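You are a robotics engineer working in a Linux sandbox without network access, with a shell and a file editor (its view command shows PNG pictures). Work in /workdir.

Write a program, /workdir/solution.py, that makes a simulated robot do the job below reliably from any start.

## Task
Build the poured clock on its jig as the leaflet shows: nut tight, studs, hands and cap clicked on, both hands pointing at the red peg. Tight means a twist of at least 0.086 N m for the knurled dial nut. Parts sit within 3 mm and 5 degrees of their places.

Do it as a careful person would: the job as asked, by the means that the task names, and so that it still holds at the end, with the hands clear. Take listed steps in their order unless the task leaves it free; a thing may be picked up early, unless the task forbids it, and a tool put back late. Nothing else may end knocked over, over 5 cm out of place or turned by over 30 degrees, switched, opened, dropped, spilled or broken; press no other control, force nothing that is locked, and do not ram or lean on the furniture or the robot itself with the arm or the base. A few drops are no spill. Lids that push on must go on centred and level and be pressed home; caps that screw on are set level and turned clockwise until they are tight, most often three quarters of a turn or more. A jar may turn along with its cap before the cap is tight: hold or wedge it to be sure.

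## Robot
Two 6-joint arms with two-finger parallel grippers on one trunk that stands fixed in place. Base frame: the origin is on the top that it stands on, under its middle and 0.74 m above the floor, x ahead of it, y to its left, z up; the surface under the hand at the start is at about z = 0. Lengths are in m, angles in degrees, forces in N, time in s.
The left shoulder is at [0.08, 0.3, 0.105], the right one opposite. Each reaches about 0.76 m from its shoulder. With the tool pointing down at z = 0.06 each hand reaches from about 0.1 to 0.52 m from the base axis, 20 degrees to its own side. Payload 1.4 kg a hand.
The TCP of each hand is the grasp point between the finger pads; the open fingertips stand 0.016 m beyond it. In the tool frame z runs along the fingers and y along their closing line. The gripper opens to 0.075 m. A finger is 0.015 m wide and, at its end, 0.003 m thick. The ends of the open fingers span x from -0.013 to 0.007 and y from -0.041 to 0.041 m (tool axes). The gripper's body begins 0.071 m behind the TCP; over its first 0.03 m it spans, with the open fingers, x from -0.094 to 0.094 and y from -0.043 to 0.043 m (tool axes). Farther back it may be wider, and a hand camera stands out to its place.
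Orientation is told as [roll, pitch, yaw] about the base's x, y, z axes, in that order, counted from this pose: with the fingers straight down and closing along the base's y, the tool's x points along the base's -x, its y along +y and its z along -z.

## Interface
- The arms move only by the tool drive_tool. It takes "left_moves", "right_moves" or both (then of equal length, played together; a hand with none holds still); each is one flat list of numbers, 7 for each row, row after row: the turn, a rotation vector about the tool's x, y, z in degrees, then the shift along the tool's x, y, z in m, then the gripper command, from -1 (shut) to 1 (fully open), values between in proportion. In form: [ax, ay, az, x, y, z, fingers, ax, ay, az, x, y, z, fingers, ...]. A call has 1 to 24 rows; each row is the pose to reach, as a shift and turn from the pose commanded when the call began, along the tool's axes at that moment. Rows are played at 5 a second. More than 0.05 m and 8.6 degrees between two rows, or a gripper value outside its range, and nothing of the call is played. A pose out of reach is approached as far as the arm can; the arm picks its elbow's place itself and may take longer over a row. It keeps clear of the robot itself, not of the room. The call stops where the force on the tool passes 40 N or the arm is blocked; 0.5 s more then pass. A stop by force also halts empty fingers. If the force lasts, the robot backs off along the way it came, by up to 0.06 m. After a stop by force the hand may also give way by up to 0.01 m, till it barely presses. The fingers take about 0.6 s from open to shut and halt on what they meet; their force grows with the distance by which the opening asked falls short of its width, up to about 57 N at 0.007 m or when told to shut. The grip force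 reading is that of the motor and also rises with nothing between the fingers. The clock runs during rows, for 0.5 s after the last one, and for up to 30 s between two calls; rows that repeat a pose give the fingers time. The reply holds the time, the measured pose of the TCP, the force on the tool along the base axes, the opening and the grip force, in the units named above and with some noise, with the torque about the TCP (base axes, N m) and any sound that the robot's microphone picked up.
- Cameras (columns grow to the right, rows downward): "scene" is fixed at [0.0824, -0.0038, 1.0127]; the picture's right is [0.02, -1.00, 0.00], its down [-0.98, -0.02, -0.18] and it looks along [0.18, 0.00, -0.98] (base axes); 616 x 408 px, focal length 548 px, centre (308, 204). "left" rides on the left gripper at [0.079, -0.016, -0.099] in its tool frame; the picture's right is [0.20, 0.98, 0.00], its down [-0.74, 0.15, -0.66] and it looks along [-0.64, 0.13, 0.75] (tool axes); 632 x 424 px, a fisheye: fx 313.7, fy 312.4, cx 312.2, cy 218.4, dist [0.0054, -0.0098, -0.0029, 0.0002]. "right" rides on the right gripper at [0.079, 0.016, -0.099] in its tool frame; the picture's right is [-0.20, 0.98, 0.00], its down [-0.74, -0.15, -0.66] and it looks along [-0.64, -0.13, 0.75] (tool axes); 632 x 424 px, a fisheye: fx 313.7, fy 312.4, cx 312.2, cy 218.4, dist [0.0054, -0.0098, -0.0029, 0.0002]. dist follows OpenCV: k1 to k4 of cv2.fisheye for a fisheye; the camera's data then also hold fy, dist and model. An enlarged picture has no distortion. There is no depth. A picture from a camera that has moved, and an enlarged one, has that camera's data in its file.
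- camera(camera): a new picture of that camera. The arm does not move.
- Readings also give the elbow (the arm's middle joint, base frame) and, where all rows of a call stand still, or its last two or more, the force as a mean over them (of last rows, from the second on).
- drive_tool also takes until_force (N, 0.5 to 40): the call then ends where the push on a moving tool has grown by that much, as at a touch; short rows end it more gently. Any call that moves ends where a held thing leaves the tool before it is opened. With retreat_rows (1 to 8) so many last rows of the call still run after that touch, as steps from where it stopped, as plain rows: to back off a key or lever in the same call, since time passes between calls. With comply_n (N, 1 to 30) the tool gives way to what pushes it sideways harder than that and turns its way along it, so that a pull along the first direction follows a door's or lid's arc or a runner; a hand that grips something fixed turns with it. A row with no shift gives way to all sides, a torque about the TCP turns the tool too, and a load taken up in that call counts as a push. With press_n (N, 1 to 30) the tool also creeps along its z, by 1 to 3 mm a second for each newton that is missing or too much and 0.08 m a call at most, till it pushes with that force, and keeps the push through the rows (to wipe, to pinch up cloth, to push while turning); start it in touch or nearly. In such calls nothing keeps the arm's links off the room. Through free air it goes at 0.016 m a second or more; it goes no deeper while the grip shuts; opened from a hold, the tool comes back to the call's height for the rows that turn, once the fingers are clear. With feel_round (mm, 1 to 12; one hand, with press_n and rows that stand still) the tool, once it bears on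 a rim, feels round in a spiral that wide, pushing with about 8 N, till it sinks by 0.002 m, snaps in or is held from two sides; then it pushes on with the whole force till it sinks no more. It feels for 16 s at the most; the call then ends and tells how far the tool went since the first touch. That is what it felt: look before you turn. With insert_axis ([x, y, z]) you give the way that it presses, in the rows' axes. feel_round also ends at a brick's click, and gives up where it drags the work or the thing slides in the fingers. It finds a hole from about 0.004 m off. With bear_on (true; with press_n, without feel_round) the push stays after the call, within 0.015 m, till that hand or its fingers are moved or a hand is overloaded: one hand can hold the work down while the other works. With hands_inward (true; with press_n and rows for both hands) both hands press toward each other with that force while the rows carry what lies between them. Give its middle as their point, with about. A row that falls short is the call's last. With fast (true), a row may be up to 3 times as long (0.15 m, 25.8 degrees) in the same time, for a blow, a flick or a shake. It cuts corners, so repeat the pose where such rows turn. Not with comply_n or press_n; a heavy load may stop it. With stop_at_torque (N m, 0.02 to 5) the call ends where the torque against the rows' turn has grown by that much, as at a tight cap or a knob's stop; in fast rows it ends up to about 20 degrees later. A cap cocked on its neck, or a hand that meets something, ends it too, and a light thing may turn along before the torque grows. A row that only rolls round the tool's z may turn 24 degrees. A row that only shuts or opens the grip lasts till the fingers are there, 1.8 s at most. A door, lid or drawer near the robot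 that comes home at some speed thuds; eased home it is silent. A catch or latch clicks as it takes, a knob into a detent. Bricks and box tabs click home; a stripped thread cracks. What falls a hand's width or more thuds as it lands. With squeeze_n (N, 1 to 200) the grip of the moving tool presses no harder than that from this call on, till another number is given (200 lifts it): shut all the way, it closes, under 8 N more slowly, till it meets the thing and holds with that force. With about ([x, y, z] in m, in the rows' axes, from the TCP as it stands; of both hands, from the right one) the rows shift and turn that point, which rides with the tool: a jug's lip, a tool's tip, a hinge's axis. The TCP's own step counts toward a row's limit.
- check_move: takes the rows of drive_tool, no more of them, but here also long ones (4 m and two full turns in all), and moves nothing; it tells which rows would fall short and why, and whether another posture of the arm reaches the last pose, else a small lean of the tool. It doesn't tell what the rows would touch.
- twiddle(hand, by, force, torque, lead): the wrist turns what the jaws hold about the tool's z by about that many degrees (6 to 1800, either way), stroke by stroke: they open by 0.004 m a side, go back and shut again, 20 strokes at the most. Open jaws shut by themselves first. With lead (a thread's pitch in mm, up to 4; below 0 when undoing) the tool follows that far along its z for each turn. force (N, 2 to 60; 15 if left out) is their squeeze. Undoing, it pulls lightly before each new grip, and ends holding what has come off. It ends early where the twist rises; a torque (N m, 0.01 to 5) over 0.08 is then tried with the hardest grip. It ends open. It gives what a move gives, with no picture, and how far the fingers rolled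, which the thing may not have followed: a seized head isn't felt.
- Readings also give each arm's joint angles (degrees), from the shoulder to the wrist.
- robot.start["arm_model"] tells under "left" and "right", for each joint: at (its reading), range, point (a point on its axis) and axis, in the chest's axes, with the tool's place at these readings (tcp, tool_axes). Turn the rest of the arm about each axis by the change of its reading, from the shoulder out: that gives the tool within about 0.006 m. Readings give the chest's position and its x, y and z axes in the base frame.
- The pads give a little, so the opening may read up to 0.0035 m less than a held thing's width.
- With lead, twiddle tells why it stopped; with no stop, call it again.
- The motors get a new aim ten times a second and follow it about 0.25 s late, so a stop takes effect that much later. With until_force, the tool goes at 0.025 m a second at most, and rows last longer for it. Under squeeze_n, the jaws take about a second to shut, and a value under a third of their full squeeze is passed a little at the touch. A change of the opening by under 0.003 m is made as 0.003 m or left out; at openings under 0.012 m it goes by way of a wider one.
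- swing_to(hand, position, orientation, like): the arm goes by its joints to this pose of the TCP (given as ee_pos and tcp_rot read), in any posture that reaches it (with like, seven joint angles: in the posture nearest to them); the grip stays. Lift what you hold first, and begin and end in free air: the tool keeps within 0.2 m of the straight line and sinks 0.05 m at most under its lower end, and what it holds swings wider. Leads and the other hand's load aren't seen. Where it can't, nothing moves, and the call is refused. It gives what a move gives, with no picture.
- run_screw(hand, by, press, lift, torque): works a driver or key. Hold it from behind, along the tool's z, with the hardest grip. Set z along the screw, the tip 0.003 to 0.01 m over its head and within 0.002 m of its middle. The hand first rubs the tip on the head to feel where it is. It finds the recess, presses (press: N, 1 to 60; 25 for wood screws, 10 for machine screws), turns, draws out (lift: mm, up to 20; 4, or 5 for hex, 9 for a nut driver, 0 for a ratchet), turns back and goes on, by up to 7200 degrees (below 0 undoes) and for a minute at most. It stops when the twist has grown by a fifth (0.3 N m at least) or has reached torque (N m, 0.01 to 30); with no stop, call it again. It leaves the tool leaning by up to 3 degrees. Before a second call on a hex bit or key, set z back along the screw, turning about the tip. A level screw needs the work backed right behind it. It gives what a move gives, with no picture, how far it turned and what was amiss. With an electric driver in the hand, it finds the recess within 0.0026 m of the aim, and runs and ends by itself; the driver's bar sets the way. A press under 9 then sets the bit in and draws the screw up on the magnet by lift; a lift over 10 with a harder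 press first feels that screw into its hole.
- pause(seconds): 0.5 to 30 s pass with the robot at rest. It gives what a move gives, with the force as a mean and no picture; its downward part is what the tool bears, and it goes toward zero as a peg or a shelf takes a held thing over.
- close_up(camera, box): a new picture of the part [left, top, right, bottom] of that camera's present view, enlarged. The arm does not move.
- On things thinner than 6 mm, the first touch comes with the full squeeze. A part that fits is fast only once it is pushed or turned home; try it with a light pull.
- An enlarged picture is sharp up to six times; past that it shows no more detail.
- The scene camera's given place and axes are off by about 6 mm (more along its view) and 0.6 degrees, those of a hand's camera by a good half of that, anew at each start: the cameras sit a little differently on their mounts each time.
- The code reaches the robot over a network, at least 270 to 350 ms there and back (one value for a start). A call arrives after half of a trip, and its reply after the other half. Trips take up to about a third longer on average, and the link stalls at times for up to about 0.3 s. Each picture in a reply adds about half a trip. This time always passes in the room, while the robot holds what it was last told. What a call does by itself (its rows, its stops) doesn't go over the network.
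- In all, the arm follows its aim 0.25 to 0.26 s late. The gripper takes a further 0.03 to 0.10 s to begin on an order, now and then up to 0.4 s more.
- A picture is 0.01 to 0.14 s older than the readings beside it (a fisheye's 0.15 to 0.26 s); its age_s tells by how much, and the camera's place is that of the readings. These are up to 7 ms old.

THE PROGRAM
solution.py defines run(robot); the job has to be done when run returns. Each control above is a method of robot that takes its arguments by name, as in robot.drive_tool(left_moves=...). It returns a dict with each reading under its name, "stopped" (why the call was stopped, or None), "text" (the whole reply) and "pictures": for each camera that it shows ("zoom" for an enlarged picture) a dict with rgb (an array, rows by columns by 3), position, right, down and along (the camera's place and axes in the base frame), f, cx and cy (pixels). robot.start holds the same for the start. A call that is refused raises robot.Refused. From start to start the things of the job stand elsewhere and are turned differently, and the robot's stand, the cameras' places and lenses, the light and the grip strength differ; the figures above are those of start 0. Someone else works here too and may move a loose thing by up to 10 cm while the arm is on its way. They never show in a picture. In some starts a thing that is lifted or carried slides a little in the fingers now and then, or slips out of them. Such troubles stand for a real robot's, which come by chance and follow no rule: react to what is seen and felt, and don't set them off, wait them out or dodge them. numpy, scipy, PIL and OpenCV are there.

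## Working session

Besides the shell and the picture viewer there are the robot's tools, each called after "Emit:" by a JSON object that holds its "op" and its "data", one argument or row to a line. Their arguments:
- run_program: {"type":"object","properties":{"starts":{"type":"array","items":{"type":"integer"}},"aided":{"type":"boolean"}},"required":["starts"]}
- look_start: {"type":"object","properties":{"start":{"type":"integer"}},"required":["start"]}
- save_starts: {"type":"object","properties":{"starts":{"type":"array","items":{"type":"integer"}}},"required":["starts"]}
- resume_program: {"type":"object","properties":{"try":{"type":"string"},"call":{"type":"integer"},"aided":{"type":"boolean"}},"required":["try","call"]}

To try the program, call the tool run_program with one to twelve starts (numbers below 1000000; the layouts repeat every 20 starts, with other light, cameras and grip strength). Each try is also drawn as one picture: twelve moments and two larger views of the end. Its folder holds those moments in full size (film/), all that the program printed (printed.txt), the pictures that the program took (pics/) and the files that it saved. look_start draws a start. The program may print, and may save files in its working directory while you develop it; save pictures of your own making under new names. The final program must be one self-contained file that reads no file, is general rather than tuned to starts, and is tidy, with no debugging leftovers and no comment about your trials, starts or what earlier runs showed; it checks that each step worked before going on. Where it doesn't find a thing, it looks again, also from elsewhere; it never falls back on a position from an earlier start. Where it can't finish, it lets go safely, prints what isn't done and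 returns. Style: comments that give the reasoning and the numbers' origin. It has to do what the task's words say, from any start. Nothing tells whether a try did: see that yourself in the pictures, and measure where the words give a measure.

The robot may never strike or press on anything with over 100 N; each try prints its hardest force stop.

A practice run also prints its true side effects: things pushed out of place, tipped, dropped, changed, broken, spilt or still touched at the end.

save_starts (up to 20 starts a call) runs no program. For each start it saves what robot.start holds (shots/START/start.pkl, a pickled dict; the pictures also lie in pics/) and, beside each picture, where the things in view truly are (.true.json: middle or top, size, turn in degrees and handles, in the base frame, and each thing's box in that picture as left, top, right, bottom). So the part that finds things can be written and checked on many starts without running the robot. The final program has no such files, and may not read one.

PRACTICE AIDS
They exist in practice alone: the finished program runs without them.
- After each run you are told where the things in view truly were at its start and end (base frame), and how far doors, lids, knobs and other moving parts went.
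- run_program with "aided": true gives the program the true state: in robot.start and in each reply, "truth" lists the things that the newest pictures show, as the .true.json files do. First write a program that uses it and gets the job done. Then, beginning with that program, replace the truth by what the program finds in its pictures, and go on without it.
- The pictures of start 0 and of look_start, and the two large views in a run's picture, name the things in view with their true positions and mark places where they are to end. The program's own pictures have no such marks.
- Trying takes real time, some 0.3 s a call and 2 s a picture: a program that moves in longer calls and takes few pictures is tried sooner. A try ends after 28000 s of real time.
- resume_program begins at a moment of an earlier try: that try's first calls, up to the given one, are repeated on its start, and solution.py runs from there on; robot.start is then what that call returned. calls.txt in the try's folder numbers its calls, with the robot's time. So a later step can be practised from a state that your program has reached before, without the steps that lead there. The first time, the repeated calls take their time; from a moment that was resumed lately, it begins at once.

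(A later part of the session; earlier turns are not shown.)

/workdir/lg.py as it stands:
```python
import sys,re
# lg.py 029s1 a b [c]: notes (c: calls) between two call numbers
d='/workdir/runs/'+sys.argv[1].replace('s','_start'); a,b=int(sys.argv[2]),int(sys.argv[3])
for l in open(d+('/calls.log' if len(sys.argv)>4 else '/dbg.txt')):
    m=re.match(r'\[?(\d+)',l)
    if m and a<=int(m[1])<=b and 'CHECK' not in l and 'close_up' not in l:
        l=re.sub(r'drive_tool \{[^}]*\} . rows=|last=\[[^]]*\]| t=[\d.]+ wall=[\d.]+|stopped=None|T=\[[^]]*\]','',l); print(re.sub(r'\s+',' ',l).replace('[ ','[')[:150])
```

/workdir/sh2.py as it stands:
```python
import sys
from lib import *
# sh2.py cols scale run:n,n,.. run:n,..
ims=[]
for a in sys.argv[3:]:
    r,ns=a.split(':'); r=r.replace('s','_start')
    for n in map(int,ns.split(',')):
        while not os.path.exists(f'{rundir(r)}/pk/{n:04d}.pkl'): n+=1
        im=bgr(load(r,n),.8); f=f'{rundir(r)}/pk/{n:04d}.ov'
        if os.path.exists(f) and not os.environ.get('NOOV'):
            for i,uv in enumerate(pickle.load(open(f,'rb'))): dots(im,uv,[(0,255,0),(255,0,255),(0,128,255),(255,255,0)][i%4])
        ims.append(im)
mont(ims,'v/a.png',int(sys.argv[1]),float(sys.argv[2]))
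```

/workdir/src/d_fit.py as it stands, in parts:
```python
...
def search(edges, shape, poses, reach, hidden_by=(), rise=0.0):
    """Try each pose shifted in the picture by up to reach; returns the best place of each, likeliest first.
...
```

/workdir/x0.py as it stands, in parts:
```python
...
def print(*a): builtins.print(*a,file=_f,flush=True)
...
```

```bash
cd /workdir && cat src/c_arm.py src/e_parts.py
```

```text
# ---------------------------------------------------------------- moving and looking

FULL_OPENING = 0.075
CLEAR_LEVEL = 0.086  # the finished clock stands 78 mm high, and nothing near it is taller
TURNING_RADIUS = 0.2  # nearer to the arm's upright axis, a turning hand's camera meets the shoulder
# Outer corners of the open fingers and of the camera (tool frame), as one hand's camera shows the other hand.
GRIPPER = np.array([(x, side * y, z) for side in (1, -1) for x, y, z in [
    (7, 41, 16), (-13, 41, 16), (-96, 62, -54), (92, 30, -96), (104, 30, -111)]]) * MM
SWING = np.array([1, 1, -1, 1, 1, 1.3])  # how the joints share a shake


class Arm:
    """One arm, worked in true poses: the calibration is applied on the way to and from the robot."""

    def __init__(self, cell, hand):
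        self.cell, self.hand = cell, hand
        start = cell.robot.start
        chest = Pose(start["chest position"], np.transpose(start["chest axes"]))
        self.model = ArmModel(cell.spec[hand], chest)
        self.side = 1 if hand == "left" else -1
        self.opening = FULL_OPENING  # as last commanded
        self.fix = Pose()  # from the calibrated tool frame to the frame of the fingers as the camera sees them
        self.bias = np.zeros(3)  # what the TCP's reading lacks
        self.lens = start["pictures"][hand]
        self.mount = self.read_pose.inv() @ Picture(self.lens).given  # its camera in the read tool frame
        self.aim = None  # the read pose last asked for; None where the robot has taken the measured one instead
        self.load = None  # what the fingers hold
        self.mask = self.table = None  # the pixels of its camera that show the room, and the table's tint in them
        self.blocked = []  # poses that the arm has failed to get to
        self.make_up = 0.0  # the part of the last move's miss that the next one makes up

    def reading(self, name):
        return np.array(self.cell.readings[f"{self.hand}_{name}"])

    @property
    def q(self):
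        return self.reading("joint angles")[JOINTS]

    @property
    def read_pose(self):
        R = Rotation.from_euler("xyz", self.reading("tcp_rot"), degrees=True).as_matrix()
        return Pose(self.reading("ee_pos") + self.bias, R @ FINGERS_DOWN)

    @property
    def pose(self):
        return self.model.correction(self.q) @ self.read_pose @ self.fix

    @property
    def eye(self):
        """The camera's true pose in the frame of the fingers."""
        return self.fix.inv() @ self.mount @ Pose(self.model.errors[MOUNT_SHIFT], turn(self.model.errors[MOUNT_TURN]))

    @property
    def width(self):
        return float(self.reading("grip_width"))

    def aim_for(self, pose, q):
        """The read pose and joint readings at which the tool truly has this pose."""
        for _ in range(2):
            aim = self.model.correction(q).inv() @ pose @ self.fix.inv()
            found = self.model.solve(aim, q)
            if found is None:
                return aim, None
            q = found
        return aim, q

    def joints_for(self, pose):
        """Joint readings for a pose in the usual elbow-up posture, limits ignored; None if out of reach."""
        azimuth = bearing(pose.p - self.model.point[0])
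        roll = wrap(bearing(np.cross(pose.R[:, 1], UP)) - azimuth)
        return self.aim_for(pose, np.array([-self.side * azimuth, 15, 95, 60, 90, self.side * roll]))[1]

    def slack(self, pose):
        """Degrees from the nearest joint limit at this pose."""
        return self.model.slack(self.joints_for(pose))

    @property
    def fingers(self):
        return float(np.clip(2 * self.opening / FULL_OPENING - 1, -1, 1))

    def drive(self, rows, **options):
        reply = self.cell.call("drive_tool", **{self.hand + "_moves": [float(v) for v in rows]}, **options)
        if reply["stopped"]:
            self.aim = None
        if self.load is not None and self.width < self.load.kind.width - 5 * MM:
            name, self.load, self.aim = self.load.kind.name, None, None
            raise Lost(f"the {name} is not in the fingers")
        return reply

    def go(self, *targets, opening=None, stride=0.035, touch=False, shake=0.0, **options):
        """Move in straight lines through the targets; the last call's reply is returned.

        touch: the move is meant to end against something.
        shake: degrees by which all joints swing to and fro, dying away over the last 14 rows. This works off
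        their friction and play, and cuts the scatter at the fingertips from 1 mm to 0.3 mm.
        """
        if opening is not None:
            self.opening = opening
        poses, last = [], self.pose
        for target in targets:
            poses += line(last, target, stride)
            last = target
        swings = np.zeros(len(poses))
        if shake:
            poses += [last] * (15 - min(len(poses), 9) if touch else 14)
            swings = np.r_[np.zeros(len(poses) - 15), shake * np.linspace(1, 0, 15) * (-1) ** np.arange(15)]
        for first in range(0, len(poses), 24):
            base = self.read_pose if self.aim is None else self.aim.toward(self.read_pose, self.make_up)
            q, rows = self.q, []
            for pose, swing in list(zip(poses, swings))[first:first + 24]:
                self.aim, found = self.aim_for(pose, q)
                q = q if found is None else found
                step = base.inv() @ self.aim
                if swing:
                    step = step @ self.model.chain(q)[2].inv() @ self.model.chain(q + swing * SWING)[2]
                rows += [*turn_of(step.R), *step.p, self.fingers]
            reply = self.drive(rows, **options)
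            # Rows count from the commanded pose. A miss after a shake is a real offset and is made up in the next
            # move; otherwise it is mostly friction, and against a thing it is the push.
            self.make_up = 0.0 if touch else 0.6 if shake else 0.3
            if reply["stopped"] or not touch and length(self.aim.p - self.read_pose.p) > 5 * MM:
                self.aim = None
                break
        return reply

    def outward(self, point):
        """From the arm's upright axis to a point, level."""
        return flat(point - self.model.point[0])

    def raised(self, pose):
        """The pose over this one at which hand and load clear all things; it leans out if the joints need that."""
        points = GRIPPER if self.load is None else np.vstack([GRIPPER, self.load.held @ self.load.shape.points])
        away = self.outward(pose.p)
        place, options = pose.p + unit(away) * max(TURNING_RADIUS - length(away), 0), []
        for lean in (0, 4, 8, 13, 20, 28, 36):
            R = turn(np.cross(unit(away), UP) * lean) @ pose.R
            options.append(Pose(flat(place, max(pose.p[2], CLEAR_LEVEL - (points @ R[2]).min())), R))
            if self.slack(options[-1]) > 0.5:
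                return options[-1]
        return max(options, key=self.slack)

    def aside(self, pose):
        """The shift along the fingers' plane, 30 mm at most, that takes them out from under the mounted face's rim."""
        for face in self.cell.roofs:
            points = pose @ np.vstack([hand_points(0.012), hand_points(0.04)]) - face.middle
            low, way = points[points[:, 2] < 0, :2], unit(np.cross(pose.R[:, 1], UP))
            shifts = np.outer(np.arange(0, 31, 3) * MM, way * np.sign(way @ (pose.p - face.middle)))
            clear = [np.all(np.linalg.norm(low + shift[:2], axis=1) > FACE.bounds[1, 0] + 5 * MM) for shift in shifts]
            return shifts[np.argmax(clear) if any(clear) else -1]
        return np.zeros(3)

    def route(self, target):
        """Poses that lead up, across and down to the target, turning the way round that the wrist allows."""
        out, into = (pose.moved((shift := self.aside(pose)) + UP * length(shift) / 2) for pose in (self.pose, target))
        first, last = self.raised(out), self.raised(into)
        q = self.joints_for(last)
        expected = 0.0 if q is None else self.side * (q - self.q) @ [-1, 0, 0, 0, 0, 1]
        change = last.R @ first.R.T
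        twist = expected + wrap(bearing([change[0, 0] + change[1, 1], change[1, 0] - change[0, 1]]) - expected)
        untwisted = Pose(last.p, turn(-twist * UP) @ last.R)
        across = []
        for part in np.linspace(0, 1, int(abs(twist) / 35 + length(last.p - first.p) / 0.15) + 2)[1:-1]:
            between = first.toward(untwisted, part)
            across.append(self.raised(Pose(between.p, turn(part * twist * UP) @ between.R)))
        # Among the parts the hand goes straight up and down, as the raised poses may lie farther out.
        up, down = (pose.moved(UP * max(0.055 - pose.p[2], 0)) for pose in (out, into))
        return [out, up, first, *across, last, down, into, target]

    def can_reach(self, pose):
        """Ask the robot, which also knows its own body, about the way down to a pose and a place 5 mm inside it."""
        if any(length(flat(pose.p - other.p)) < 0.012 and length(turn_of(pose.R @ other.R.T)) < 12 for other in self.blocked):
            return False
        *across, over, down, _, _ = self.route(pose)
        descent = [*line(over, down, 0.02), *line(down, pose, 0.025), pose.moved(-5 * MM * unit(self.outward(pose.p)))]
        poses = [*across, over, *descent][-24:]
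        q, rows = self.q, []
        for waypoint in poses:
            aim, found = self.aim_for(waypoint, q)
            q, step = q if found is None else found, self.read_pose.inv() @ aim
            rows += [*turn_of(step.R), *step.p, self.fingers]
        text = self.cell.call("check_move", **{self.hand + "_moves": [float(v) for v in rows]})["text"]
        short = re.search(r"fall short: ([^(]*)", text)
        return short is None or max(map(int, re.findall(r"\d+", short.group(1)))) <= len(poses) - len(descent)

    def travel(self, target, opening=None, shake=0.0):
        """Go to the target over the top of all things; the fingers take their new opening once they are up."""
        for _ in range(3):
            route = self.route(target)
            if opening not in (None, self.opening) and self.pose.p[2] < route[2].p[2] - 0.01:
                self.go(*route[:3])
                route = route[3:]
            if "force" in (self.go(*route, opening=opening, shake=shake)["stopped"] or ""):
                self.blocked.append(target)
                raise Lost(f"something is in the way of the {self.hand} hand")
            if length(target.p - self.pose.p) < 8 * MM:
                return
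        self.blocked.append(target)
        raise Stuck(f"the {self.hand} arm does not get to its place")

    def set_fingers(self, opening, rows=3, **options):
        self.opening = opening
        return self.drive(([0.0] * 6 + [self.fingers]) * rows, **options)

    def _placed(self, data):
        picture = Picture(data)
        picture.hand, picture.q, picture.read = self.hand, self.q, self.read_pose
        picture.pose = self.model.camera(picture.q, picture.given)
        picture.tool, picture.opening = picture.pose @ self.eye.inv(), self.width
        return picture

    def picture(self):
        return self._placed(self.cell.call("camera", camera=self.hand)["pictures"][self.hand])

    def close_up(self, points, margin=0.01):
        """An enlarged picture that shows the points with a margin (m) round them."""
        view, points = Picture(self.lens), np.atleast_2d(points)
        view.pose = self.pose @ self.eye
        pixels = view.project(points)
        pad = margin * view.focal[0] / np.linalg.norm(points - view.pose.p, axis=1).min()
        middle, half = (pixels.min(0) + pixels.max(0)) / 2, max(np.ptp(pixels, axis=0).max() / 2 + pad, 45)
        half = min(half, view.size[1] / 2 - 1)
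        middle = np.clip(middle, half, view.size - 1 - half)
        box = [int(v) for v in np.r_[middle - half, middle + half]]
        return self._placed(self.cell.call("close_up", camera=self.hand, box=box)["pictures"]["zoom"])


def line(start, end, stride):
    """Poses from start (left out) to end, in steps that drive_tool accepts."""
    steps = int(np.ceil(max(length(end.p - start.p) / stride, length(turn_of(end.R @ start.R.T)) / 7.0, 1)))
    return [start.toward(end, (i + 1) / steps) for i in range(steps)]


class Cell:
    """The robot with its latest readings."""

    def __init__(self, robot):
        self.robot, self.readings, self.spec = robot, robot.start, robot.start["arm_model"]
        self.roofs = []  # the face once it is mounted; it overhangs the jig
        self.unsnapped = 0  # how many parts have yet to be heard snapping home
        self.arms = {hand: Arm(self, hand) for hand in HANDS}

    def call(self, name, **arguments):
        try:
            reply = getattr(self.robot, name)(**arguments)
        except self.robot.Refused as refusal:
            for arm in self.arms.values():
                arm.aim = None
            raise Stuck(f"the robot refuses a call ({refusal})") from refusal
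        if "left_ee_pos" in reply:
            self.readings = reply
        # A push fit snaps as it goes home, and pops if it comes off again.
        for sound in re.findall("snap|click|pop", " ".join(re.findall("heard:.*", reply["text"]))):
            self.unsnapped = self.unsnapped + 1 if sound == "pop" else max(self.unsnapped - 1, 0)
        return reply


# ---------------------------------------------------------------- the parts (mm, measured in close-ups)

def oblong(x0, x1, y0, y1):
    return [(x0, y0), (x1, y0), (x1, y1), (x0, y1)]


def drum(radius, bottom, top, x=0, y=0):
    return x, y, [(radius, bottom), (radius, top)]


# The outline of the two fingers, fully open: the tip's far edge on the inner face, and the outer edge on the camera's side.
FINGER = Shape(spacing=0.4, lines=[
    [(x, side * (37.5 + out), z) for x, out, z in points] for side in (1, -1) for points in (
        [(5.6, 0, 15.7), (-4.4, 0, 16), (-15.7, 0, 4.6)],
        [(6, 1.2, 16), (6, 2.1, 16.1), (6, 2.8, 15.2), (6, 5.3, 1), (6, 6.4, -5)])])

# Every part's frame has its origin on its axis, at its underside (a stud's: under its head).
STUD_HOLES = [(60.2, 0), (0, 60.2), (-60.2, 0), (0, -60.2)]
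PEG_RADIUS = 79.3
FACE = Shape([drum(89.9, 0, 5)], rings=[(x, y, radius, 5) for x, y in [(0, 0), (PEG_RADIUS, 0)] + STUD_HOLES
                                      for radius in (4.3, 7.4)])
HOLE = Shape(rings=[(0, 0, 4.3, 0), (0, 0, 7.4, 0)], spacing=0.5)
# From the bottom up: the threaded bush, the hour pipe, the minute arbor and the cap's pin, each with a chamfer.
SHAFT_PROFILE = [(4, 16), (4, 33.2), (3.3, 34), (2.75, 34), (2.75, 40.6), (2, 41.7), (1.8, 41.7), (1.8, 48.6),
                 (1.25, 49.5), (1, 49.5), (1, 53.7), (0.45, 54.5)]
MOVEMENT = Shape([(0, 0, SHAFT_PROFILE)], cushion=(28, 16, 2.5), spacing=0.8)
SHAFT = Shape([(0, 0, SHAFT_PROFILE)], spacing=0.4)
JIG = Shape([drum(7.8, 18, 38, x, y) for x in (50, -50) for y in (50, -50)] + [(PEG_RADIUS, 0, [(3, 18), (3, 42), (1.5, 46)])],
            [(oblong(-89.8, 89.8, -74.6, 74.6), 0, 18)]
            + [(oblong(-33, 33, *sorted((29 * s, 33 * s))), 18, 26) for s in (1, -1)]
            + [(oblong(*sorted((29 * t, 33 * t)), *sorted((14 * s, 29 * s))), 18, 26) for s in (1, -1) for t in (1, -1)],
            spacing=2)
WASHER = Shape([drum(14, 0, 4)], rings=[(0, 0, 4.55, 4)], spacing=0.7)
NUT = Shape([drum(10.8, 0, 8)], rings=[(0, 0, 4.35, 8)], spacing=0.7)
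CAP = Shape([(0, 0, [(6.1, 0), (6.1, 7.8), (5, 9.1), (3, 10)])], spacing=0.5)
# The crease under the cap's dome and its bore tell which end is up, but are too dark to be seen between the fingers.
BORE = Shape(rings=[(0, 0, 1.2, 0)], spacing=0.4)
CAP_ENDS = Shape([(0, 0, [(6.05, 0), (6.05, 7.9), (4.6, 9.1), (1.5, 10)])], rings=[(0, 0, 1.2, 0)], spacing=0.5)
STUD = Shape([(0, 0, [(3, -4.6), (4, -3.3), (4, 0), (7, 0), (7, 7.7), (5.4, 9), (1.6, 9.9)])], spacing=0.5)
HOUR, MINUTE = (Shape([drum(7.5, 0, 7.6)], [([(6.5, -3), (waist, -half), (tip, 0), (waist, half), (6.5, 3)], 0, 2)],
                      [(0, 0, bore, 7.6)], spacing=0.7)
                for waist, half, tip, bore in [(32.2, 5.5, 45.8, 2.95), (47.6, 4, 67.6, 2.05)])
# The parts board: its rack for the studs, and the rests and pins of the washer, the two hands and the nut.
RACK_HOLES = [(-80, y) for y in (95, 53, 11, -31)]
BOARD = Shape([drum(10, 9, 16, -20, 0), drum(3, 16, 21, -20, 0), drum(2.8, 9, 15, -75, -85)]
              + [drum(5.8, 9, 16, x, y) for x, y in [(46, 0), (78, 0), (21, -54), (68, -54)]]
              + [drum(1.5, 16, 21, x, y) for x, y in [(46, 0), (21, -54)]],
              [(oblong(-104.8, 104.8, -129.8, 129.8), 0, 9), (oblong(-94, -66, -46, 110), 9, 17.5)],
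              [(x, y, 5, 17.5) for x, y in RACK_HOLES], spacing=2.5)
# Kept clear: the plate that each arm stands on, and the leaflet and the clothes past the board's far edge.
FOOT = Shape(blocks=[(oblong(-42, 42, -108, 108), 0, 35)], spacing=50)
BEYOND = Shape(blocks=[(oblong(25, 900, -900, 900), 0, 75)], spacing=500)
```

```bash
cd /workdir && python3 lg.py 044s42 384 421 | cut -c1-150; python3 lg.py 044s42 499 517 | cut -c1-150; sed -n '414,420p' runs/044_start42/calls.log | cut -c1-260; ls runs/044_start42/pk | grep pkl | awk '$1>"0385" && $1<"0421" || $1>"0499" && $1<"0517"' | tr '\n' ' '
```

```text
[384] plan stud 6.32 (245,-322,27 y-83 l-32) 26.00 (241,-163,34 y45 l48) 
[388] spot stud 0.71 [243.5 -312.3 16. ] 90.00 [-0.3 -2.2 0. ] 
[390] miss [-0.3 0.6 0.4] 
[391] width 13.70 
[392] spot stud 0.17 [242.6 -310.6 16. ] 90.00 [0.1 1.8 -0. ] 
[394] hold stud -0.09 [-0. -0.1 -0. ] [0. -0.5 -0.2] 
[398] set down [-0.2 0.4 -0.1] [-1.3 -2.2 1.7] 
[408] posture stud 0.50 0.79 [243.8 -159. 17.5] 0.00 [-2.9 -2.4 -4. ] 115.79 
[408] NOTE free posture 0.47 0.85 [245.6 -158.3 14.2] 3.26 113.73 
[410] plan stud 0.14 (242,-161,37 y45 l16) 26.00 (385,-27,62 y45 l16) 
[413] spot stud 0.52 [243. -160.1 17.5] 0.00 [-0.8 -1.1 -0. ] 
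[415] miss [-0.4 0.4 0.3] 
[416] width 12.20 
[417] spot stud 0.40 [242. -159.5 17.5] 0.00 [-0.9 0.5 -0. ] 
[419] hold stud 0.23 [-0. 0.2 -0.1] [-0.5 0.8 0. ] 
[419] NOTE slid stud 0.43 [2. 0.2 -1.6] [-0.7 -18.2 -0.1] 
[420] LOST the stud is not in the fingers 
[504] posture stud 0.51 0.77 [248.1 -159.2 17.5] 0.00 [-2. -0.1 -0. ] 112.84 
[504] NOTE free posture 0.49 0.82 [250.4 -158.9 13.8] 3.29 114.26 
[506] plan stud 0.19 (246,-160,37 y30 l16) 26.00 (385,-26,62 y30 l16) 
[509] spot stud 0.47 [246.9 -159.8 17.5] 0.00 [-1.2 -0.6 -0. ] 
[511] miss [0.4 0.9 -0.3] 
[512] width 12.20 
[513] spot stud 0.39 [246.3 -159.1 17.5] 0.00 [-0.5 0.5 -0. ] 
[515] hold stud 0.30 [0.2 0.1 0.1] [-0.3 1.1 0. ] 
[515] NOTE slid stud 0.43 [1.9 0.2 -1.1] [-0.9 -17.3 -0. ] 
[516] LOST the stud is not in the fingers 
414 drive_tool {} r rows=15 last=[ 0.1 -0.1  0.2  2.  -0.6  2.9 -0.3] -> p=[ 240.4 -161.9   48.7] z=[ 11.   11.1 -55.1] F=[1.9 1.1 0.6] T=[-0.  0.  0.] w=26.2 gf=0.1 t=1165.7 wall=1.4 stopped=None 
415 drive_tool {} r rows=15 last=[ 0.  -0.1  0.1  3.4 -0.3 12.5 -0.3] -> p=[ 240.9 -161.4   36.8] z=[ 11.2  11.1 -55.1] F=[-0.2 -0.1  1.1] T=[-0.  0.  0.] w=26.2 gf=0.0 t=1169.6 wall=1.3 stopped=None 
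416 drive_tool {'squeeze_n': 45} r rows=7 last=[ 0.  0.  0.  0.  0.  0. -1.] -> p=[ 241.5 -161.4   36.5] z=[ 11.2  11.1 -55.1] F=[-0.2 -1.8 -0.5] T=[0.1 0.1 0. ] w=12.2 gf=41.7 t=1172.3 wall=2.0 stopped=None 
417 close_up {'camera': 'right', 'box': [269, 141, 359, 231]} t=None wall=1.0 stopped=None 
418 drive_tool {} r rows=4 last=[  0.   -0.   -0.2  -4.7   0.2 -13.8  -1. ] -> p=[ 240.7 -162.4   48.6] z=[ 11.2  10.9 -55.1] F=[ 0.1  0.1 -4.7] T=[0.  0.  0.1] w=12.2 gf=40.9 t=1174.6 wall=1.9 stopped=None 
419 close_up {'camera': 'right', 'box': [271, 140, 361, 230]} t=None wall=1.0 stopped=None 
420 drive_tool {} r rows=24 last=[   0.1   18.    -0.2 -198.6    3.2   36.2   -1. ] -> p=[ 243.2 -160.5  110.3] z=[ 11.4  11.2 -55. ] F=[0.3 0.4 0.2] T=[ 0.  0. -0.] w=0.0 gf=17.9 t=1177.6 wall=2.2 stopped=stopped in row 5 (right hand): the held thing left the
0388.pkl 0392.pkl 0394.pkl 0405.pkl 0408.pkl 0413.pkl 0417.pkl 0419.pkl 0501.pkl 0504.pkl 0509.pkl 0513.pkl 0515.pkl 
```

```bash
cd /workdir && python3 sh2.py 4 0.45 044s42:405,408,413,417,419,501,504,515 && python3 -c "
import cv2; print(cv2.imread('v/a.png').shape)"; python3 lg.py 044s42 886 953 | cut -c1-130 | head -40
```

```text
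(569, 1138, 3)
[888] posture stud 0.70 0.80 [259.3 -160.8 17.5] 0.00 [-2.1 0.2 -4.6] 148.98 
[890] plan stud 0.17 (257,-162,37 y30 l16) 26.00 (385,-26,62 y30 l16) 
[893] spot stud 0.59 [259. -161.4 17.5] 0.00 [-0.3 -0.6 -0. ] 
[895] miss [-0.5 -0.1 -0.1] 
[896] width 12.20 
[897] spot stud 0.47 [258.4 -161.6 17.5] 0.00 [-0.7 0. -0. ] 
[899] hold stud 0.35 [0.1 0.1 0. ] [0.3 1. 0. ] 
[899] NOTE slid stud 0.57 [-0.2 0.1 -0.3] [0.4 6.8 -0. ] 
[902] hold stud 0.42 [0. 0.1 0. ] [-0.3 -0. 0. ] 
[902] line up 0.89 [386.4 -25.9 43. ] [0.1 -0.4 -9.5] [0.3 0.1 0. ] 
[904] sink 1.00 [0. 0.3 4.4] [-0.3 0. 8. ] 
[907] circled circle 1.00 [0.7 0. 4.1] [-3.8 -3.1 5.3] 
[910] circled feel_round 1.00 [0.7 -0.3 3.5] [-0.3 0.2 10.3] 
[912] hold stud 0.46 [0.1 0.2 -0. ] [-0. 0.6 -0. ] 
[912] line up 0.89 [387.6 -26.1 43. ] [4.4 3. -7.6] [0.7 -0.9 1. ] 
[914] hold stud 0.47 [-0. 0.1 -0. ] [-0.2 0.2 -0. ] 
[914] line up 0.89 [387.4 -26.6 43. ] [-1. -0.5 -8.6] [0.2 0.2 0.4] 
[916] sink 1.00 [-1. -0.7 4.1] [-0.6 0.4 9.3] 
[919] circled circle 1.00 [-0.8 -0.2 4.1] [-0.1 -0.3 6.7] 
[922] circled feel_round 1.00 [2.4 0.9 1.5] [0.1 0.1 10.1] 
[924] hold stud 0.47 [0.1 0.2 0. ] [-0. 0.7 0. ] 
[924] line up 0.88 [387.5 -25.3 43. ] [-2.1 0.4 -8. ] [0.6 -0.1 0.7] 
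[926] hold stud 0.44 [-0.1 0.1 -0.1] [0.4 0.3 -0. ] 
[926] line up 0.85 [388. -25.3 43. ] [-0.5 1.3 -5.8] [0.3 -0.2 0.5] 
[928] sink 1.00 [-0.4 -0.5 3.8] [-1.8 -1.6 8.3] 
[931] circled circle 1.00 [-0. -0.7 3.8] [-0.2 -0.3 7.6] 
[934] circled feel_round 1.00 [1.5 -0.8 2.3] [-1.6 -1.1 9.2] 
[935] LOST the stud does not go onto its seat 
[941] set down [1.3 0.6 0.7] [-0.4 -0.7 3.5] 
[951] posture stud 0.97 0.84 [261.2 -160.5 17.5] 0.00 [3.4 1.9 -1.4] 230.55 
[953] plan stud 0.14 (259,-162,37 y42 l16) 26.00 (385,-27,62 y45 l16) 
```

View /workdir/v/a.png

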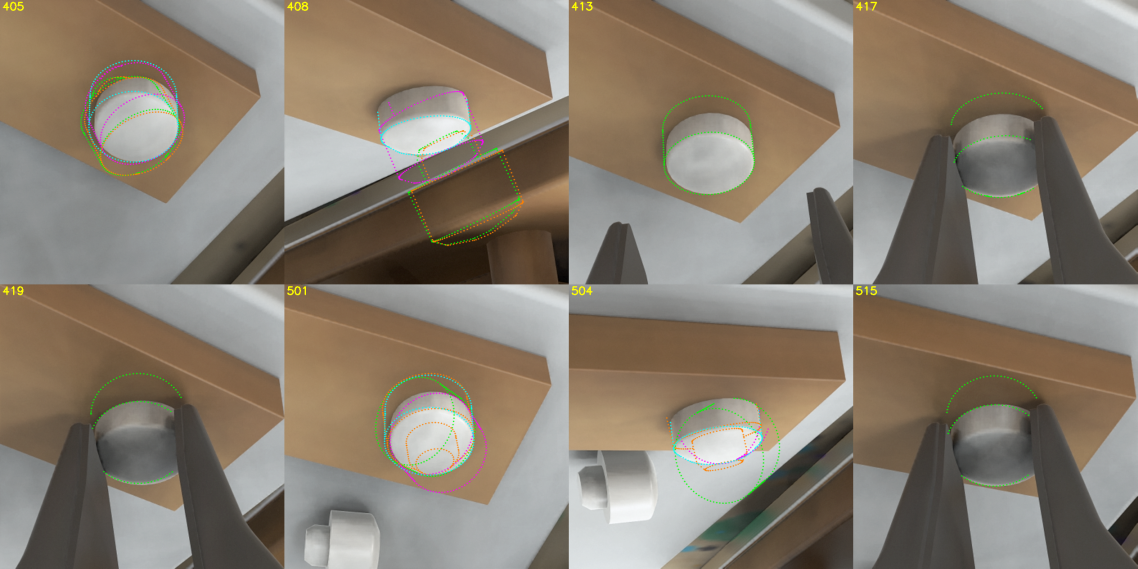

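```bash
cd /workdir && python3 sh2.py 3 0.45 044s42:388,392,394 && sed -n '389,402p' runs/044_start42/calls.log | cut -c1-215 | sed 's/drive_tool//; s/  */ /g'; grep -h "set down" runs/04[0-4]*/dbg.txt runs/03[5-9]*/dbg.txt | wc -l
```

```text
389 {} r rows=15 last=[ 0.1 -0.1 -0.3 -3.5 -0.5 1.5 -0.3] -> p=[ 245.1 -324.3 43.4] z=[ -3.9 30.1 -48.6] F=[-2.4 1.4 0.7] T=[-0. -0. 0.] w=25.8 gf=0.2 t=1087.1 wall=1.4 stopped=None 
390 {} r rows=15 last=[-0.1 0. 0.1 -8.7 0.2 15. -0.3] -> p=[ 244.6 -323.2 27.3] z=[ -4.4 30.1 -48.6] F=[-2.3 1.3 1.5] T=[-0. -0.1 -0. ] w=25.8 gf=0.0 t=1090.9 wall=2.1 stopped=None 
391 {'squeeze_n': 45} r rows=7 last=[ 0. 0. 0. 0. 0. 0. -1.] -> p=[ 243.9 -322.8 27.3] z=[ -4.1 30.4 -48.4] F=[ 2.6 -1.5 1.7] T=[-0. 0. 0.] w=13.7 gf=44.6 t=1093.8 wall=2.5 stopped=None 
392 close_up {'camera': 'right', 'box': [270, 146, 360, 236]} t=None wall=1.1 stopped=None 
393 {} r rows=4 last=[ 0.3 0.4 0.1 8.7 -1.3 -12.2 -1. ] -> p=[ 244.8 -323. 39.5] z=[ -4.1 30.3 -48.4] F=[-0.9 -0.6 -3.3] T=[-0. -0. 0.] w=13.7 gf=44.5 t=1096.1 wall=1.4 stopped=None 
394 close_up {'camera': 'right', 'box': [270, 146, 360, 236]} t=None wall=0.9 stopped=None 
395 {} r rows=24 last=[ -4.5 -45.7 -105.8 149.3 13.1 6.9 -1. ] -> p=[ 243.8 -196.1 105.8] z=[ 28.2 9.7 -48.9] F=[2.3 1. 2.5] T=[0. 0.1 0.1] w=13.7 gf=43.8 t=1102.6 wall=3.8 stopped=None 
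396 {} r rows=23 last=[-17.4 -15.4 -19.7 29.7 31.5 55.5 -1. ] -> p=[ 239.4 -164. 42.1] z=[ 30.2 30. -38.4] F=[-0.1 0.7 -0.1] T=[ 0. 0. -0.1] w=13.7 gf=44.2 t=1108.1 wall=2.9 stopped=None 
397 {} r rows=15 last=[-0.1 -0. -0.1 6.5 -0.4 6.4 -1. ] -> p=[ 240.2 -162.9 33.9] z=[ 30. 30.3 -38.3] F=[ 1.7 -0.5 3.1] T=[-0.1 0.1 0.1] w=12.2 gf=41.0 t=1112.0 wall=2.6 stopped=None 
398 {} r rows=23 last=[ 0. 0. -0. -0. -0. -0. -1.] -> p=[ 240. -163.1 33.7] z=[ 30. 30.2 -38.4] F=[-1.3 -2.2 1.7] T=[0. 0.2 0.1] w=12.2 gf=41.3 t=1117.5 wall=4.6 stopped=None 
399 {} r rows=1 last=[-0.1 0. -0.4 -0.7 0.5 -0.5 -1. ] -> p=[ 240. -163.1 33.7] z=[ 30.1 30.1 -38.4] F=[-1.4 -0.8 1.6] T=[-0. 0.2 0.1] w=12.2 gf=41.4 t=1118.5 wall=0.8 stopped=None 
400 {} r rows=4 last=[ 0. 0. 0. 0. 0. 0. -0.4] -> p=[ 240.6 -162.8 33.8] z=[ 30. 30.2 -38.4] F=[-0.8 -0.2 -1.5] T=[ 0. 0. -0.] w=22.4 gf=0.0 t=1120.2 wall=1.1 stopped=None 
401 {} r rows=4 last=[ -0.1 0. -0. -17.1 0.2 -14.1 -0.4] -> p=[ 240.7 -161.7 56.9] z=[ 30.1 30.5 -38. ] F=[ 2.8 -0.7 1.8] T=[-0. -0. 0.] w=22.4 gf=0.0 t=1122.0 wall=0.7 stopped=None 
402 check_move {} r rows=8 last=[ 1.7 40.5 0.5 -2. 0.6 -0.3 -0.4] -> p=[ 240.7 -161.7 56.9] z=[ 30.1 30.5 -38. ] F=[ 2.8 -0.7 1.8] T=[-0. -0. 0.] w=22.4 gf=0.0 t=None wall=0.6 stopped=None ['every row is in 
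80
```

View /workdir/v/a.png

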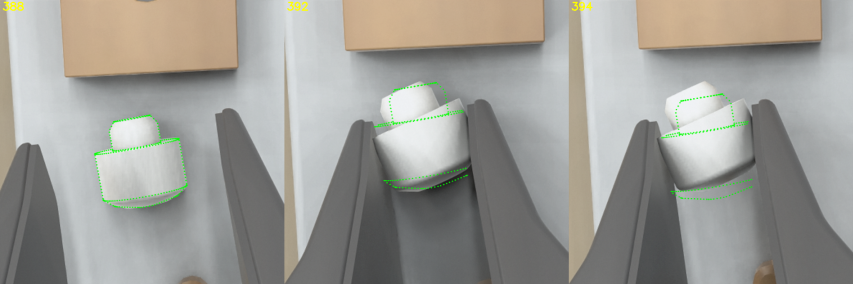

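```bash
cd /workdir && cat > t48.py <<'E'
import glob,re,collections
rows=collections.defaultdict(list)
for f in sorted(glob.glob('runs/0[34]*/dbg.txt')):
    L=open(f).read().split('\n'); name=None
    for i,l in enumerate(L):
        m=re.match(r'\[(\d+)\] spot (\w+)',l)
        if m: name=m[2]; tilt=re.search(r'\] ([\d.]+) \[',l[6:])
        m=re.match(r'\[(\d+)\] width ([\d.]+)',l)
        if m and name:
            s=re.match(r'\[\d+\] spot \w+(?: hand)? (-?[\d.]+)',L[i+1]); h=re.match(r'\[\d+\] hold \w+(?: hand)? (-?[\d.]+)',L[i+2] if i+2<len(L) else '')
            rows[name].append((float(m[2]),f[5:8]+'s'+f.split('start')[1].split('/')[0],m[1],float(tilt[1]) if tilt else None,s and s[1],h and h[1]))
import numpy as np
for n,r in rows.items():
    w=np.array([x[0] for x in r]); med=np.median(w); print(n,len(r),'med',med,np.percentile(w,[5,25,75,95]))
    print('   ',[x for x in r if abs(x[0]-med)>0.7 and x[0]>5][:24])
E
python3 t48.py | cut -c1-1100
```

```text
minute 33 med 13.8 [13.3  13.8  13.9  13.94]
    []
movement 37 med 55.2 [55.1  55.1  55.3  55.44]
    [(56.0, '039s25', '82', 0.0, '0.38', '0.35'), (56.0, '039s25', '178', 16.33, '0.32', '0.29')]
washer 34 med 26.5 [25.895 26.2   27.15  27.3  ]
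    [(27.5, '033s1', '111', 0.0, '0.32', '0.67'), (27.3, '033s7', '111', 0.0, '0.82', '0.90'), (25.4, '035s10', '116', 0.0, '0.90', '0.87'), (27.3, '037s15', '115', 0.0, '0.52', '0.86'), (25.7, '037s30', '114', 0.0, '0.55', '0.89')]
face 34 med 24.5 [24.3   24.5   24.575 24.6  ]
    []
nut 34 med 20.9 [20.4   20.5   20.9   21.035]
    []
stud 236 med 12.4 [12.1 12.2 12.5 12.6]
    [(13.8, '033s4', '798', 90.0, None, None), (14.0, '033s7', '633', 90.0, None, None), (13.9, '039s27', '583', 90.0, None, None), (14.3, '042s33', '664', 90.0, None, None), (13.7, '044s42', '391', 90.0, '0.17', '-0.09'), (13.9, '044s47', '652', 90.0, None, None)]
hour 36 med 13.8 [13.175 13.8   13.9   13.95 ]
    [(13.1, '033s13', '505', 0.0, '0.91', '0.93'), (13.0, '035s13', '529', 0.0, '0.50', '0.63'), (15.2, '044s42', '1131', 0.0, '0.17', '0.21')]
cap 47 med 11.0 [ 0.  11.  11.2 11.3]
    []
```

```bash
cd /workdir && python3 lg.py 044s42 1120 1145 | cut -c1-120; ls runs/044_start42/pk | grep pkl | awk '$1>"1119" && $1<"1140"' | tr '\n' ' '; python3 sh2.py 4 0.45 044s42:$(ls runs/044_start42/pk | grep pkl | awk '$1>"1119" && $1<"1135"' | cut -c1-4 | paste -sd,)
```

```text
[1123] spot hour hand 0.48 [381.8 -261.9 9. ] 0.00 [-1.8 0.9 -0. ] 
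[1125] plan hour hand 1.33 (379,-261,29 y-19 l16) 27.00 (329,-31,72 y139 l16) 
[1128] spot hour hand 0.48 [381. -262.8 9. ] 0.00 [-0.8 -0.9 -0. ] 
[1130] miss [0.7 -0.3 1.1] 
[1131] width 15.20 
[1132] spot hour hand 0.17 [381.3 -261.5 9. ] 0.00 [-0.1 0.2 -0. ] 
[1134] hold hour hand 0.21 [0.1 0.1 0. ] [-0.8 0.1 -15.2] 
[1138] hold hour hand 0.24 [0.2 -0. 0.1] [-1. 0.6 -0.3] 
[1138] line up 0.81 [326.7 -28.5 52. ] [0.8 0.7 -25. ] [-0.8 0.8 -0.1] 
[1140] sink 10.50 [-0.5 -0.2 1.1] [-1.9 -2.3 -0.9] 
[1141] hold hour hand 0.23 [0. 0.1 0. ] [-0.7 -0.4 -0. ] 
[1141] line up 0.63 [326.3 -28.4 52. ] [0.1 0.7 -11.6] [-0.6 -0.1 0.1] 
[1143] sink 1.00 [-0.3 -0.3 0.6] [-1.5 -1.7 -1. ] 
[1144] hold hour hand 0.22 [-0. 0. -0.] [-1.1 -0.1 -0.3] 
[1144] blade off by -0.20 
1119.pkl 1123.pkl 1128.pkl 1132.pkl 1134.pkl 1138.pkl 
```

View /workdir/v/a.png

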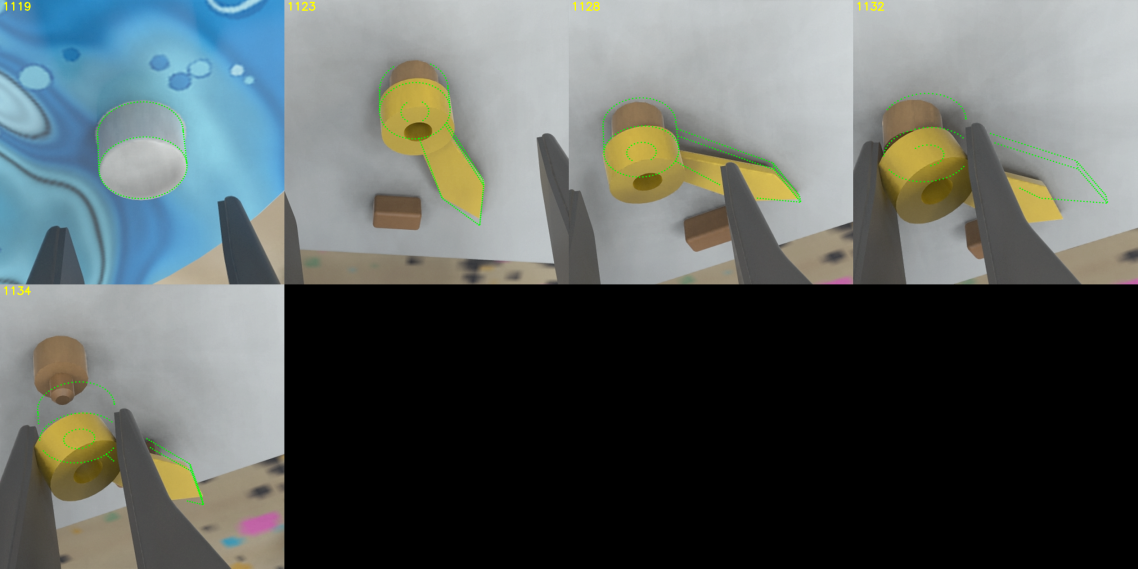

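```bash
cd /workdir && grep "seen hour" runs/044_start42/dbg.txt | awk '{k=$1} k!=p{print; p=k}' | cut -c1-90; for d in runs/0[34]*; do grep -m1 "spot hour" $d/dbg.txt | sed 's/\[ */[/g' | awk '{printf "%s/%s ", $5,$8}'; done; echo; for d in runs/0[34]*; do grep -m1 "spot minute" $d/dbg.txt | sed 's/\[ */[/g'| awk '{printf "%s/%s ", $5,$8}'; done; echo; grep -h "hold \(hour\|minute\) hand" runs/0[34]*/dbg.txt | awk '{print int($5*10)/10}' | sort | uniq -c | tr '\n' ' '; echo; grep -h "hold stud" runs/0[34]*/dbg.txt | awk '{print int($4*10)/10}' | sort | uniq -c | tr '\n' ' ';echo; grep -h "hold cap" runs/0[34]*/dbg.txt | awk '{print int($4*10)/10}' | sort | uniq -c | tr '\n' ' '
```

```text
[80]   seen hour hand 1.40 [ 371.6 -252.9   16. ] -0.16 0.00
[498]   seen hour hand 1.34 [ 374.3 -255.8   16. ] 4.60 0.00
[594]   seen hour hand 1.33 [ 376.6 -258.5   16. ] 6.30 0.00
[690]   seen hour hand 1.33 [ 377.6 -260.2   16. ] 11.71 0.00
[786]   seen hour hand 1.06 [ 380.6 -264.     9. ] 18.91 0.00
[882]   seen hour hand 1.08 [ 383.6 -262.8    9. ] 25.54 0.00
0.94/16. 0.93/16. 0.93/16. 0.92/16. 0.92/16. 0.94/16. 0.93/16. 0.92/16. 0.93/16. 0.81/52. 0.93/16.] 0.92/16. 0.94/16. 0.93/16. 0.93/16. 0.94/16. 0.91/16. 0.95/16. 0.92/16. 0.89/16. 0.92/16. 0.92/16. 0.91/16. 0.92/16. 0.92/16. 0.48/9. 0.92/16. 0.92/16. 0.93/16. 
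0.93/16. 0.93/16. 0.93/16. 0.94/16. 0.93/16. 0.93/16. 0.92/16. 0.92/16. 0.76/59.7] 0.93/16. 0.92/16. 0.95/16. 0.94/16. 0.91/16. 0.93/16. 0.94/16. 0.92/16. 0.92/16. 0.91/16. 0.95/16. 0.91/16. 0.91/16. 0.93/16. 0.92/16. 0.92/16.] 0.92/16. 0.92/16. 0.67/16. 0.93/16. 0.93/16. 0.94/16. 
      3 0       7 0.1       4 0.2       2 0.3       5 0.4       1 0.5       3 0.6      25 0.7     183 0.8      51 0.9 
      2 0       1 0.1       6 0.2       8 0.3      13 0.4      14 0.5      89 0.6     260 0.7      64 0.8       6 0.9 
      1 0.3       4 0.4       6 0.5       4 0.6       2 0.7      20 0.8      43 0.9 grep: runs/038_start33/dbg.txt: No such file or directory
grep: runs/038_start33/dbg.txt: No such file or directory
```

```bash
cd /workdir && grep -n "LOST\|=====\|plan \|set down" runs/044_start47/dbg.txt | cut -d: -f2- | cut -c1-105 | sed -n 13,48p; grep -n "stopped=[^N]" runs/044_start47/calls.log | grep -v "twist\|torque" | sed 's/rows=.*-> //' | cut -c1-260 | head -8
```

```text
[342] plan stud 0.12 (245,-208,37 y29 l16) 26.00 (290,2,62 y45 l16)
[366] ===== stud 10
[371] LOST the right arm does not get to its place
[615] plan stud inf
[646] plan stud 10.14 (155,-326,19 y-45 l-24) 26.00 (191,-467,19 y-90 l-24)
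[656] set down [-0.3 -0.1  0.4] [0.2 0.7 1.4]
[678] plan stud 6.46 (189,-470,16 y0 l48) 26.00 (190,-467,19 y-90 l-32)
[690] set down [-0.1  0.6 -0.9] [-1.2  2.5  1.6]
[719] plan stud 11.09 (190,-451,18 y91 l-28) 26.00 (243,-214,34 y60 l48)
[733] set down [-0.2  0.4 -0.5] [ 0.1 -1.3  0.4]
[747] plan stud 0.04 (246,-207,37 y30 l16) 26.00 (214,-36,62 y60 l16)
[769] ===== stud 12
[887] plan stud 7.15 (176,-177,16 y-15 l48) 26.00 (372,-243,28 y75 l-32)
[899] set down [-0.2 -0.7  0.5] [-0.4 -0.7  0.9]
[928] plan stud 6.29 (367,-260,25 y75 l48) 26.00 (251,-338,35 y-45 l-32)
[942] set down [-1.1  1.2  0.3] [ 1.9 -1.5  0.7]
[960] plan stud 0.42 (246,-331,37 y-47 l16) 26.00 (251,-112,62 y45 l16)
[985] ===== hour_hand 14
[991] plan hour hand 1.07 (370,-303,36 y-0 l16) 27.00 (270,-52,72 y-19 l16)
[1027] ===== minute_hand 16
[1035] plan minute hand 1.18 (345,-358,36 y-0 l16) 27.00 (269,-51,79 y-18 l16)
[1066] ===== cap 18
[1080] plan cap 0.11 (288,-416,28 y-29 l16) 24.20 (270,-54,87 y42 l16)
369:369 drive_tool {} r p=[ 171.4 -238.6   63.8] z=[  6.8  -4.2 -56.7] F=[-0.4 -1.6 -2.1] T=[ 0. -0.  0.] w=50.3 gf=0.1 t=1045.8 wall=1.6 stopped=stopped in row 17 (right hand): the arm was blocked (arm near the robot's body); the commanded pose is now the mea
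```

```bash
cd /workdir && python3 lg.py 044s47 372 620 | grep -v "seen \(min\|hour\|cap\)\|free post" | cut -c1-100 | head -60
```

```text
[425] posture stud 0.06 0.06 [160.5 -254.2 4.6] 0.00 [-1.9 -9.7 -0. ] -45.34 
[612] posture stud 0.73 0.74 [147.2 -321.3 7. ] 90.00 [-2.6 -0.1 2.4] 285.85 
[615] plan stud inf 
```

```bash
cd /workdir && sed -n '367,612p' runs/044_start47/calls.log | awk '{print $2}' | uniq -c | awk '{printf "%s:%s ", substr($2,1,3),$1}'; echo; sed -n '371,374p;418,420p;426,428p;600,604p' runs/044_start47/calls.log | sed 's/rows=.*-> //' | cut -c1-230; grep "seen stud" runs/044_start47/dbg.txt | head -12 | cut -c1-70
```

```text
che:1 dri:4 che:8 dri:2 clo:1 che:41 dri:1 clo:1 che:85 dri:2 clo:1 che:97 dri:1 clo:1 
371 drive_tool {} r p=[ 163.4 -244.5   55.3] z=[  7.   -4.  -56.7] F=[2.3 0.8 1.3] T=[-0.   0.  -0.1] w=50.3 gf=0.1 t=1051.6 wall=1.1 stopped=None ['stops so far: 1']
372 check_move {} r p=[ 163.4 -244.5   55.3] z=[  7.   -4.  -56.7] F=[2.3 0.8 1.3] T=[-0.   0.  -0.1] w=50.3 gf=0.1 t=None wall=0.6 stopped=None 
373 check_move {} r p=[ 163.4 -244.5   55.3] z=[  7.   -4.  -56.7] F=[2.3 0.8 1.3] T=[-0.   0.  -0.1] w=50.3 gf=0.1 t=None wall=0.3 stopped=None 
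374 check_move {} r p=[ 163.4 -244.5   55.3] z=[  7.   -4.  -56.7] F=[2.3 0.8 1.3] T=[-0.   0.  -0.1] w=50.3 gf=0.1 t=None wall=0.2 stopped=None 
418 check_move {} r p=[ 162.1 -242.7   46.3] z=[  0.   -3.9 -57.2] F=[-0.8  1.2  0.7] T=[-0.  0. -0.] w=50.3 gf=0.1 t=None wall=0.2 stopped=None 
419 check_move {} r p=[ 162.1 -242.7   46.3] z=[  0.   -3.9 -57.2] F=[-0.8  1.2  0.7] T=[-0.  0. -0.] w=50.3 gf=0.1 t=None wall=0.3 stopped=None 
420 check_move {} r p=[ 162.1 -242.7   46.3] z=[  0.   -3.9 -57.2] F=[-0.8  1.2  0.7] T=[-0.  0. -0.] w=50.3 gf=0.1 t=None wall=0.3 stopped=None 
426 check_move {} r p=[ 162.6 -243.4   46.7] z=[ -0.1  -4.  -57.2] F=[ 0.9 -0.3  1. ] T=[-0.1  0.   0. ] w=50.3 gf=0.1 t=None wall=4.5 stopped=None 
427 check_move {} r p=[ 162.6 -243.4   46.7] z=[ -0.1  -4.  -57.2] F=[ 0.9 -0.3  1. ] T=[-0.1  0.   0. ] w=50.3 gf=0.1 t=None wall=0.4 stopped=None 
428 check_move {} r p=[ 162.6 -243.4   46.7] z=[ -0.1  -4.  -57.2] F=[ 0.9 -0.3  1. ] T=[-0.1  0.   0. ] w=50.3 gf=0.1 t=None wall=0.3 stopped=None 
600 check_move {} r p=[ 152.2 -322.4   46.5] z=[ -7.6  14.  -55. ] F=[0.5 0.5 1.1] T=[ 0.  0. -0.] w=50.3 gf=0.0 t=None wall=0.2 stopped=None 
601 check_move {} r p=[ 152.2 -322.4   46.5] z=[ -7.6  14.  -55. ] F=[0.5 0.5 1.1] T=[ 0.  0. -0.] w=50.3 gf=0.0 t=None wall=0.3 stopped=None 
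602 check_move {} r p=[ 152.2 -322.4   46.5] z=[ -7.6  14.  -55. ] F=[0.5 0.5 1.1] T=[ 0.  0. -0.] w=50.3 gf=0.0 t=None wall=0.2 stopped=None 
603 check_move {} r p=[ 152.2 -322.4   46.5] z=[ -7.6  14.  -55. ] F=[0.5 0.5 1.1] T=[ 0.  0. -0.] w=50.3 gf=0.0 t=None wall=0.3 stopped=None 
604 check_move {} r p=[ 152.2 -322.4   46.5] z=[ -7.6  14.  -55. ] F=[0.5 0.5 1.1] T=[ 0.  0. -0.] w=50.3 gf=0.0 t=None wall=0.2 stopped=None 
[80]   seen stud 1.41 [ 246.6 -291.5   17.5] 0.00 0.00
[80]   seen stud 1.30 [ 247.  -207.6   17.5] 0.00 0.00
[80]   seen stud 1.26 [ 162.4 -244.5    4.6] 0.00 0.00
[80]   seen stud 1.16 [ 149.9 -321.2    4.6] 0.00 0.00
[80]   seen stud 0.65 [264.1 373.6   4.6] 0.00 0.00
[80]   seen stud 0.55 [450.3 323.    4.6] 0.00 0.00
[80]   seen stud 0.37 [ 226.6 -213.9   13.6] 0.00 0.00
[80]   seen stud 0.36 [ 228.  -179.8   13.6] 0.00 0.00
[867]   seen stud 1.13 [ 184.2 -180.7    4.6] 0.00 0.00
[867]   seen stud 0.45 [ 225.  -309.9   13.6] 0.00 0.00
[867]   seen stud 0.43 [ 225.5 -297.8   13.6] 0.00 0.00
[867]   seen stud 0.42 [ 226.6 -215.9   13.6] 0.00 0.00
```

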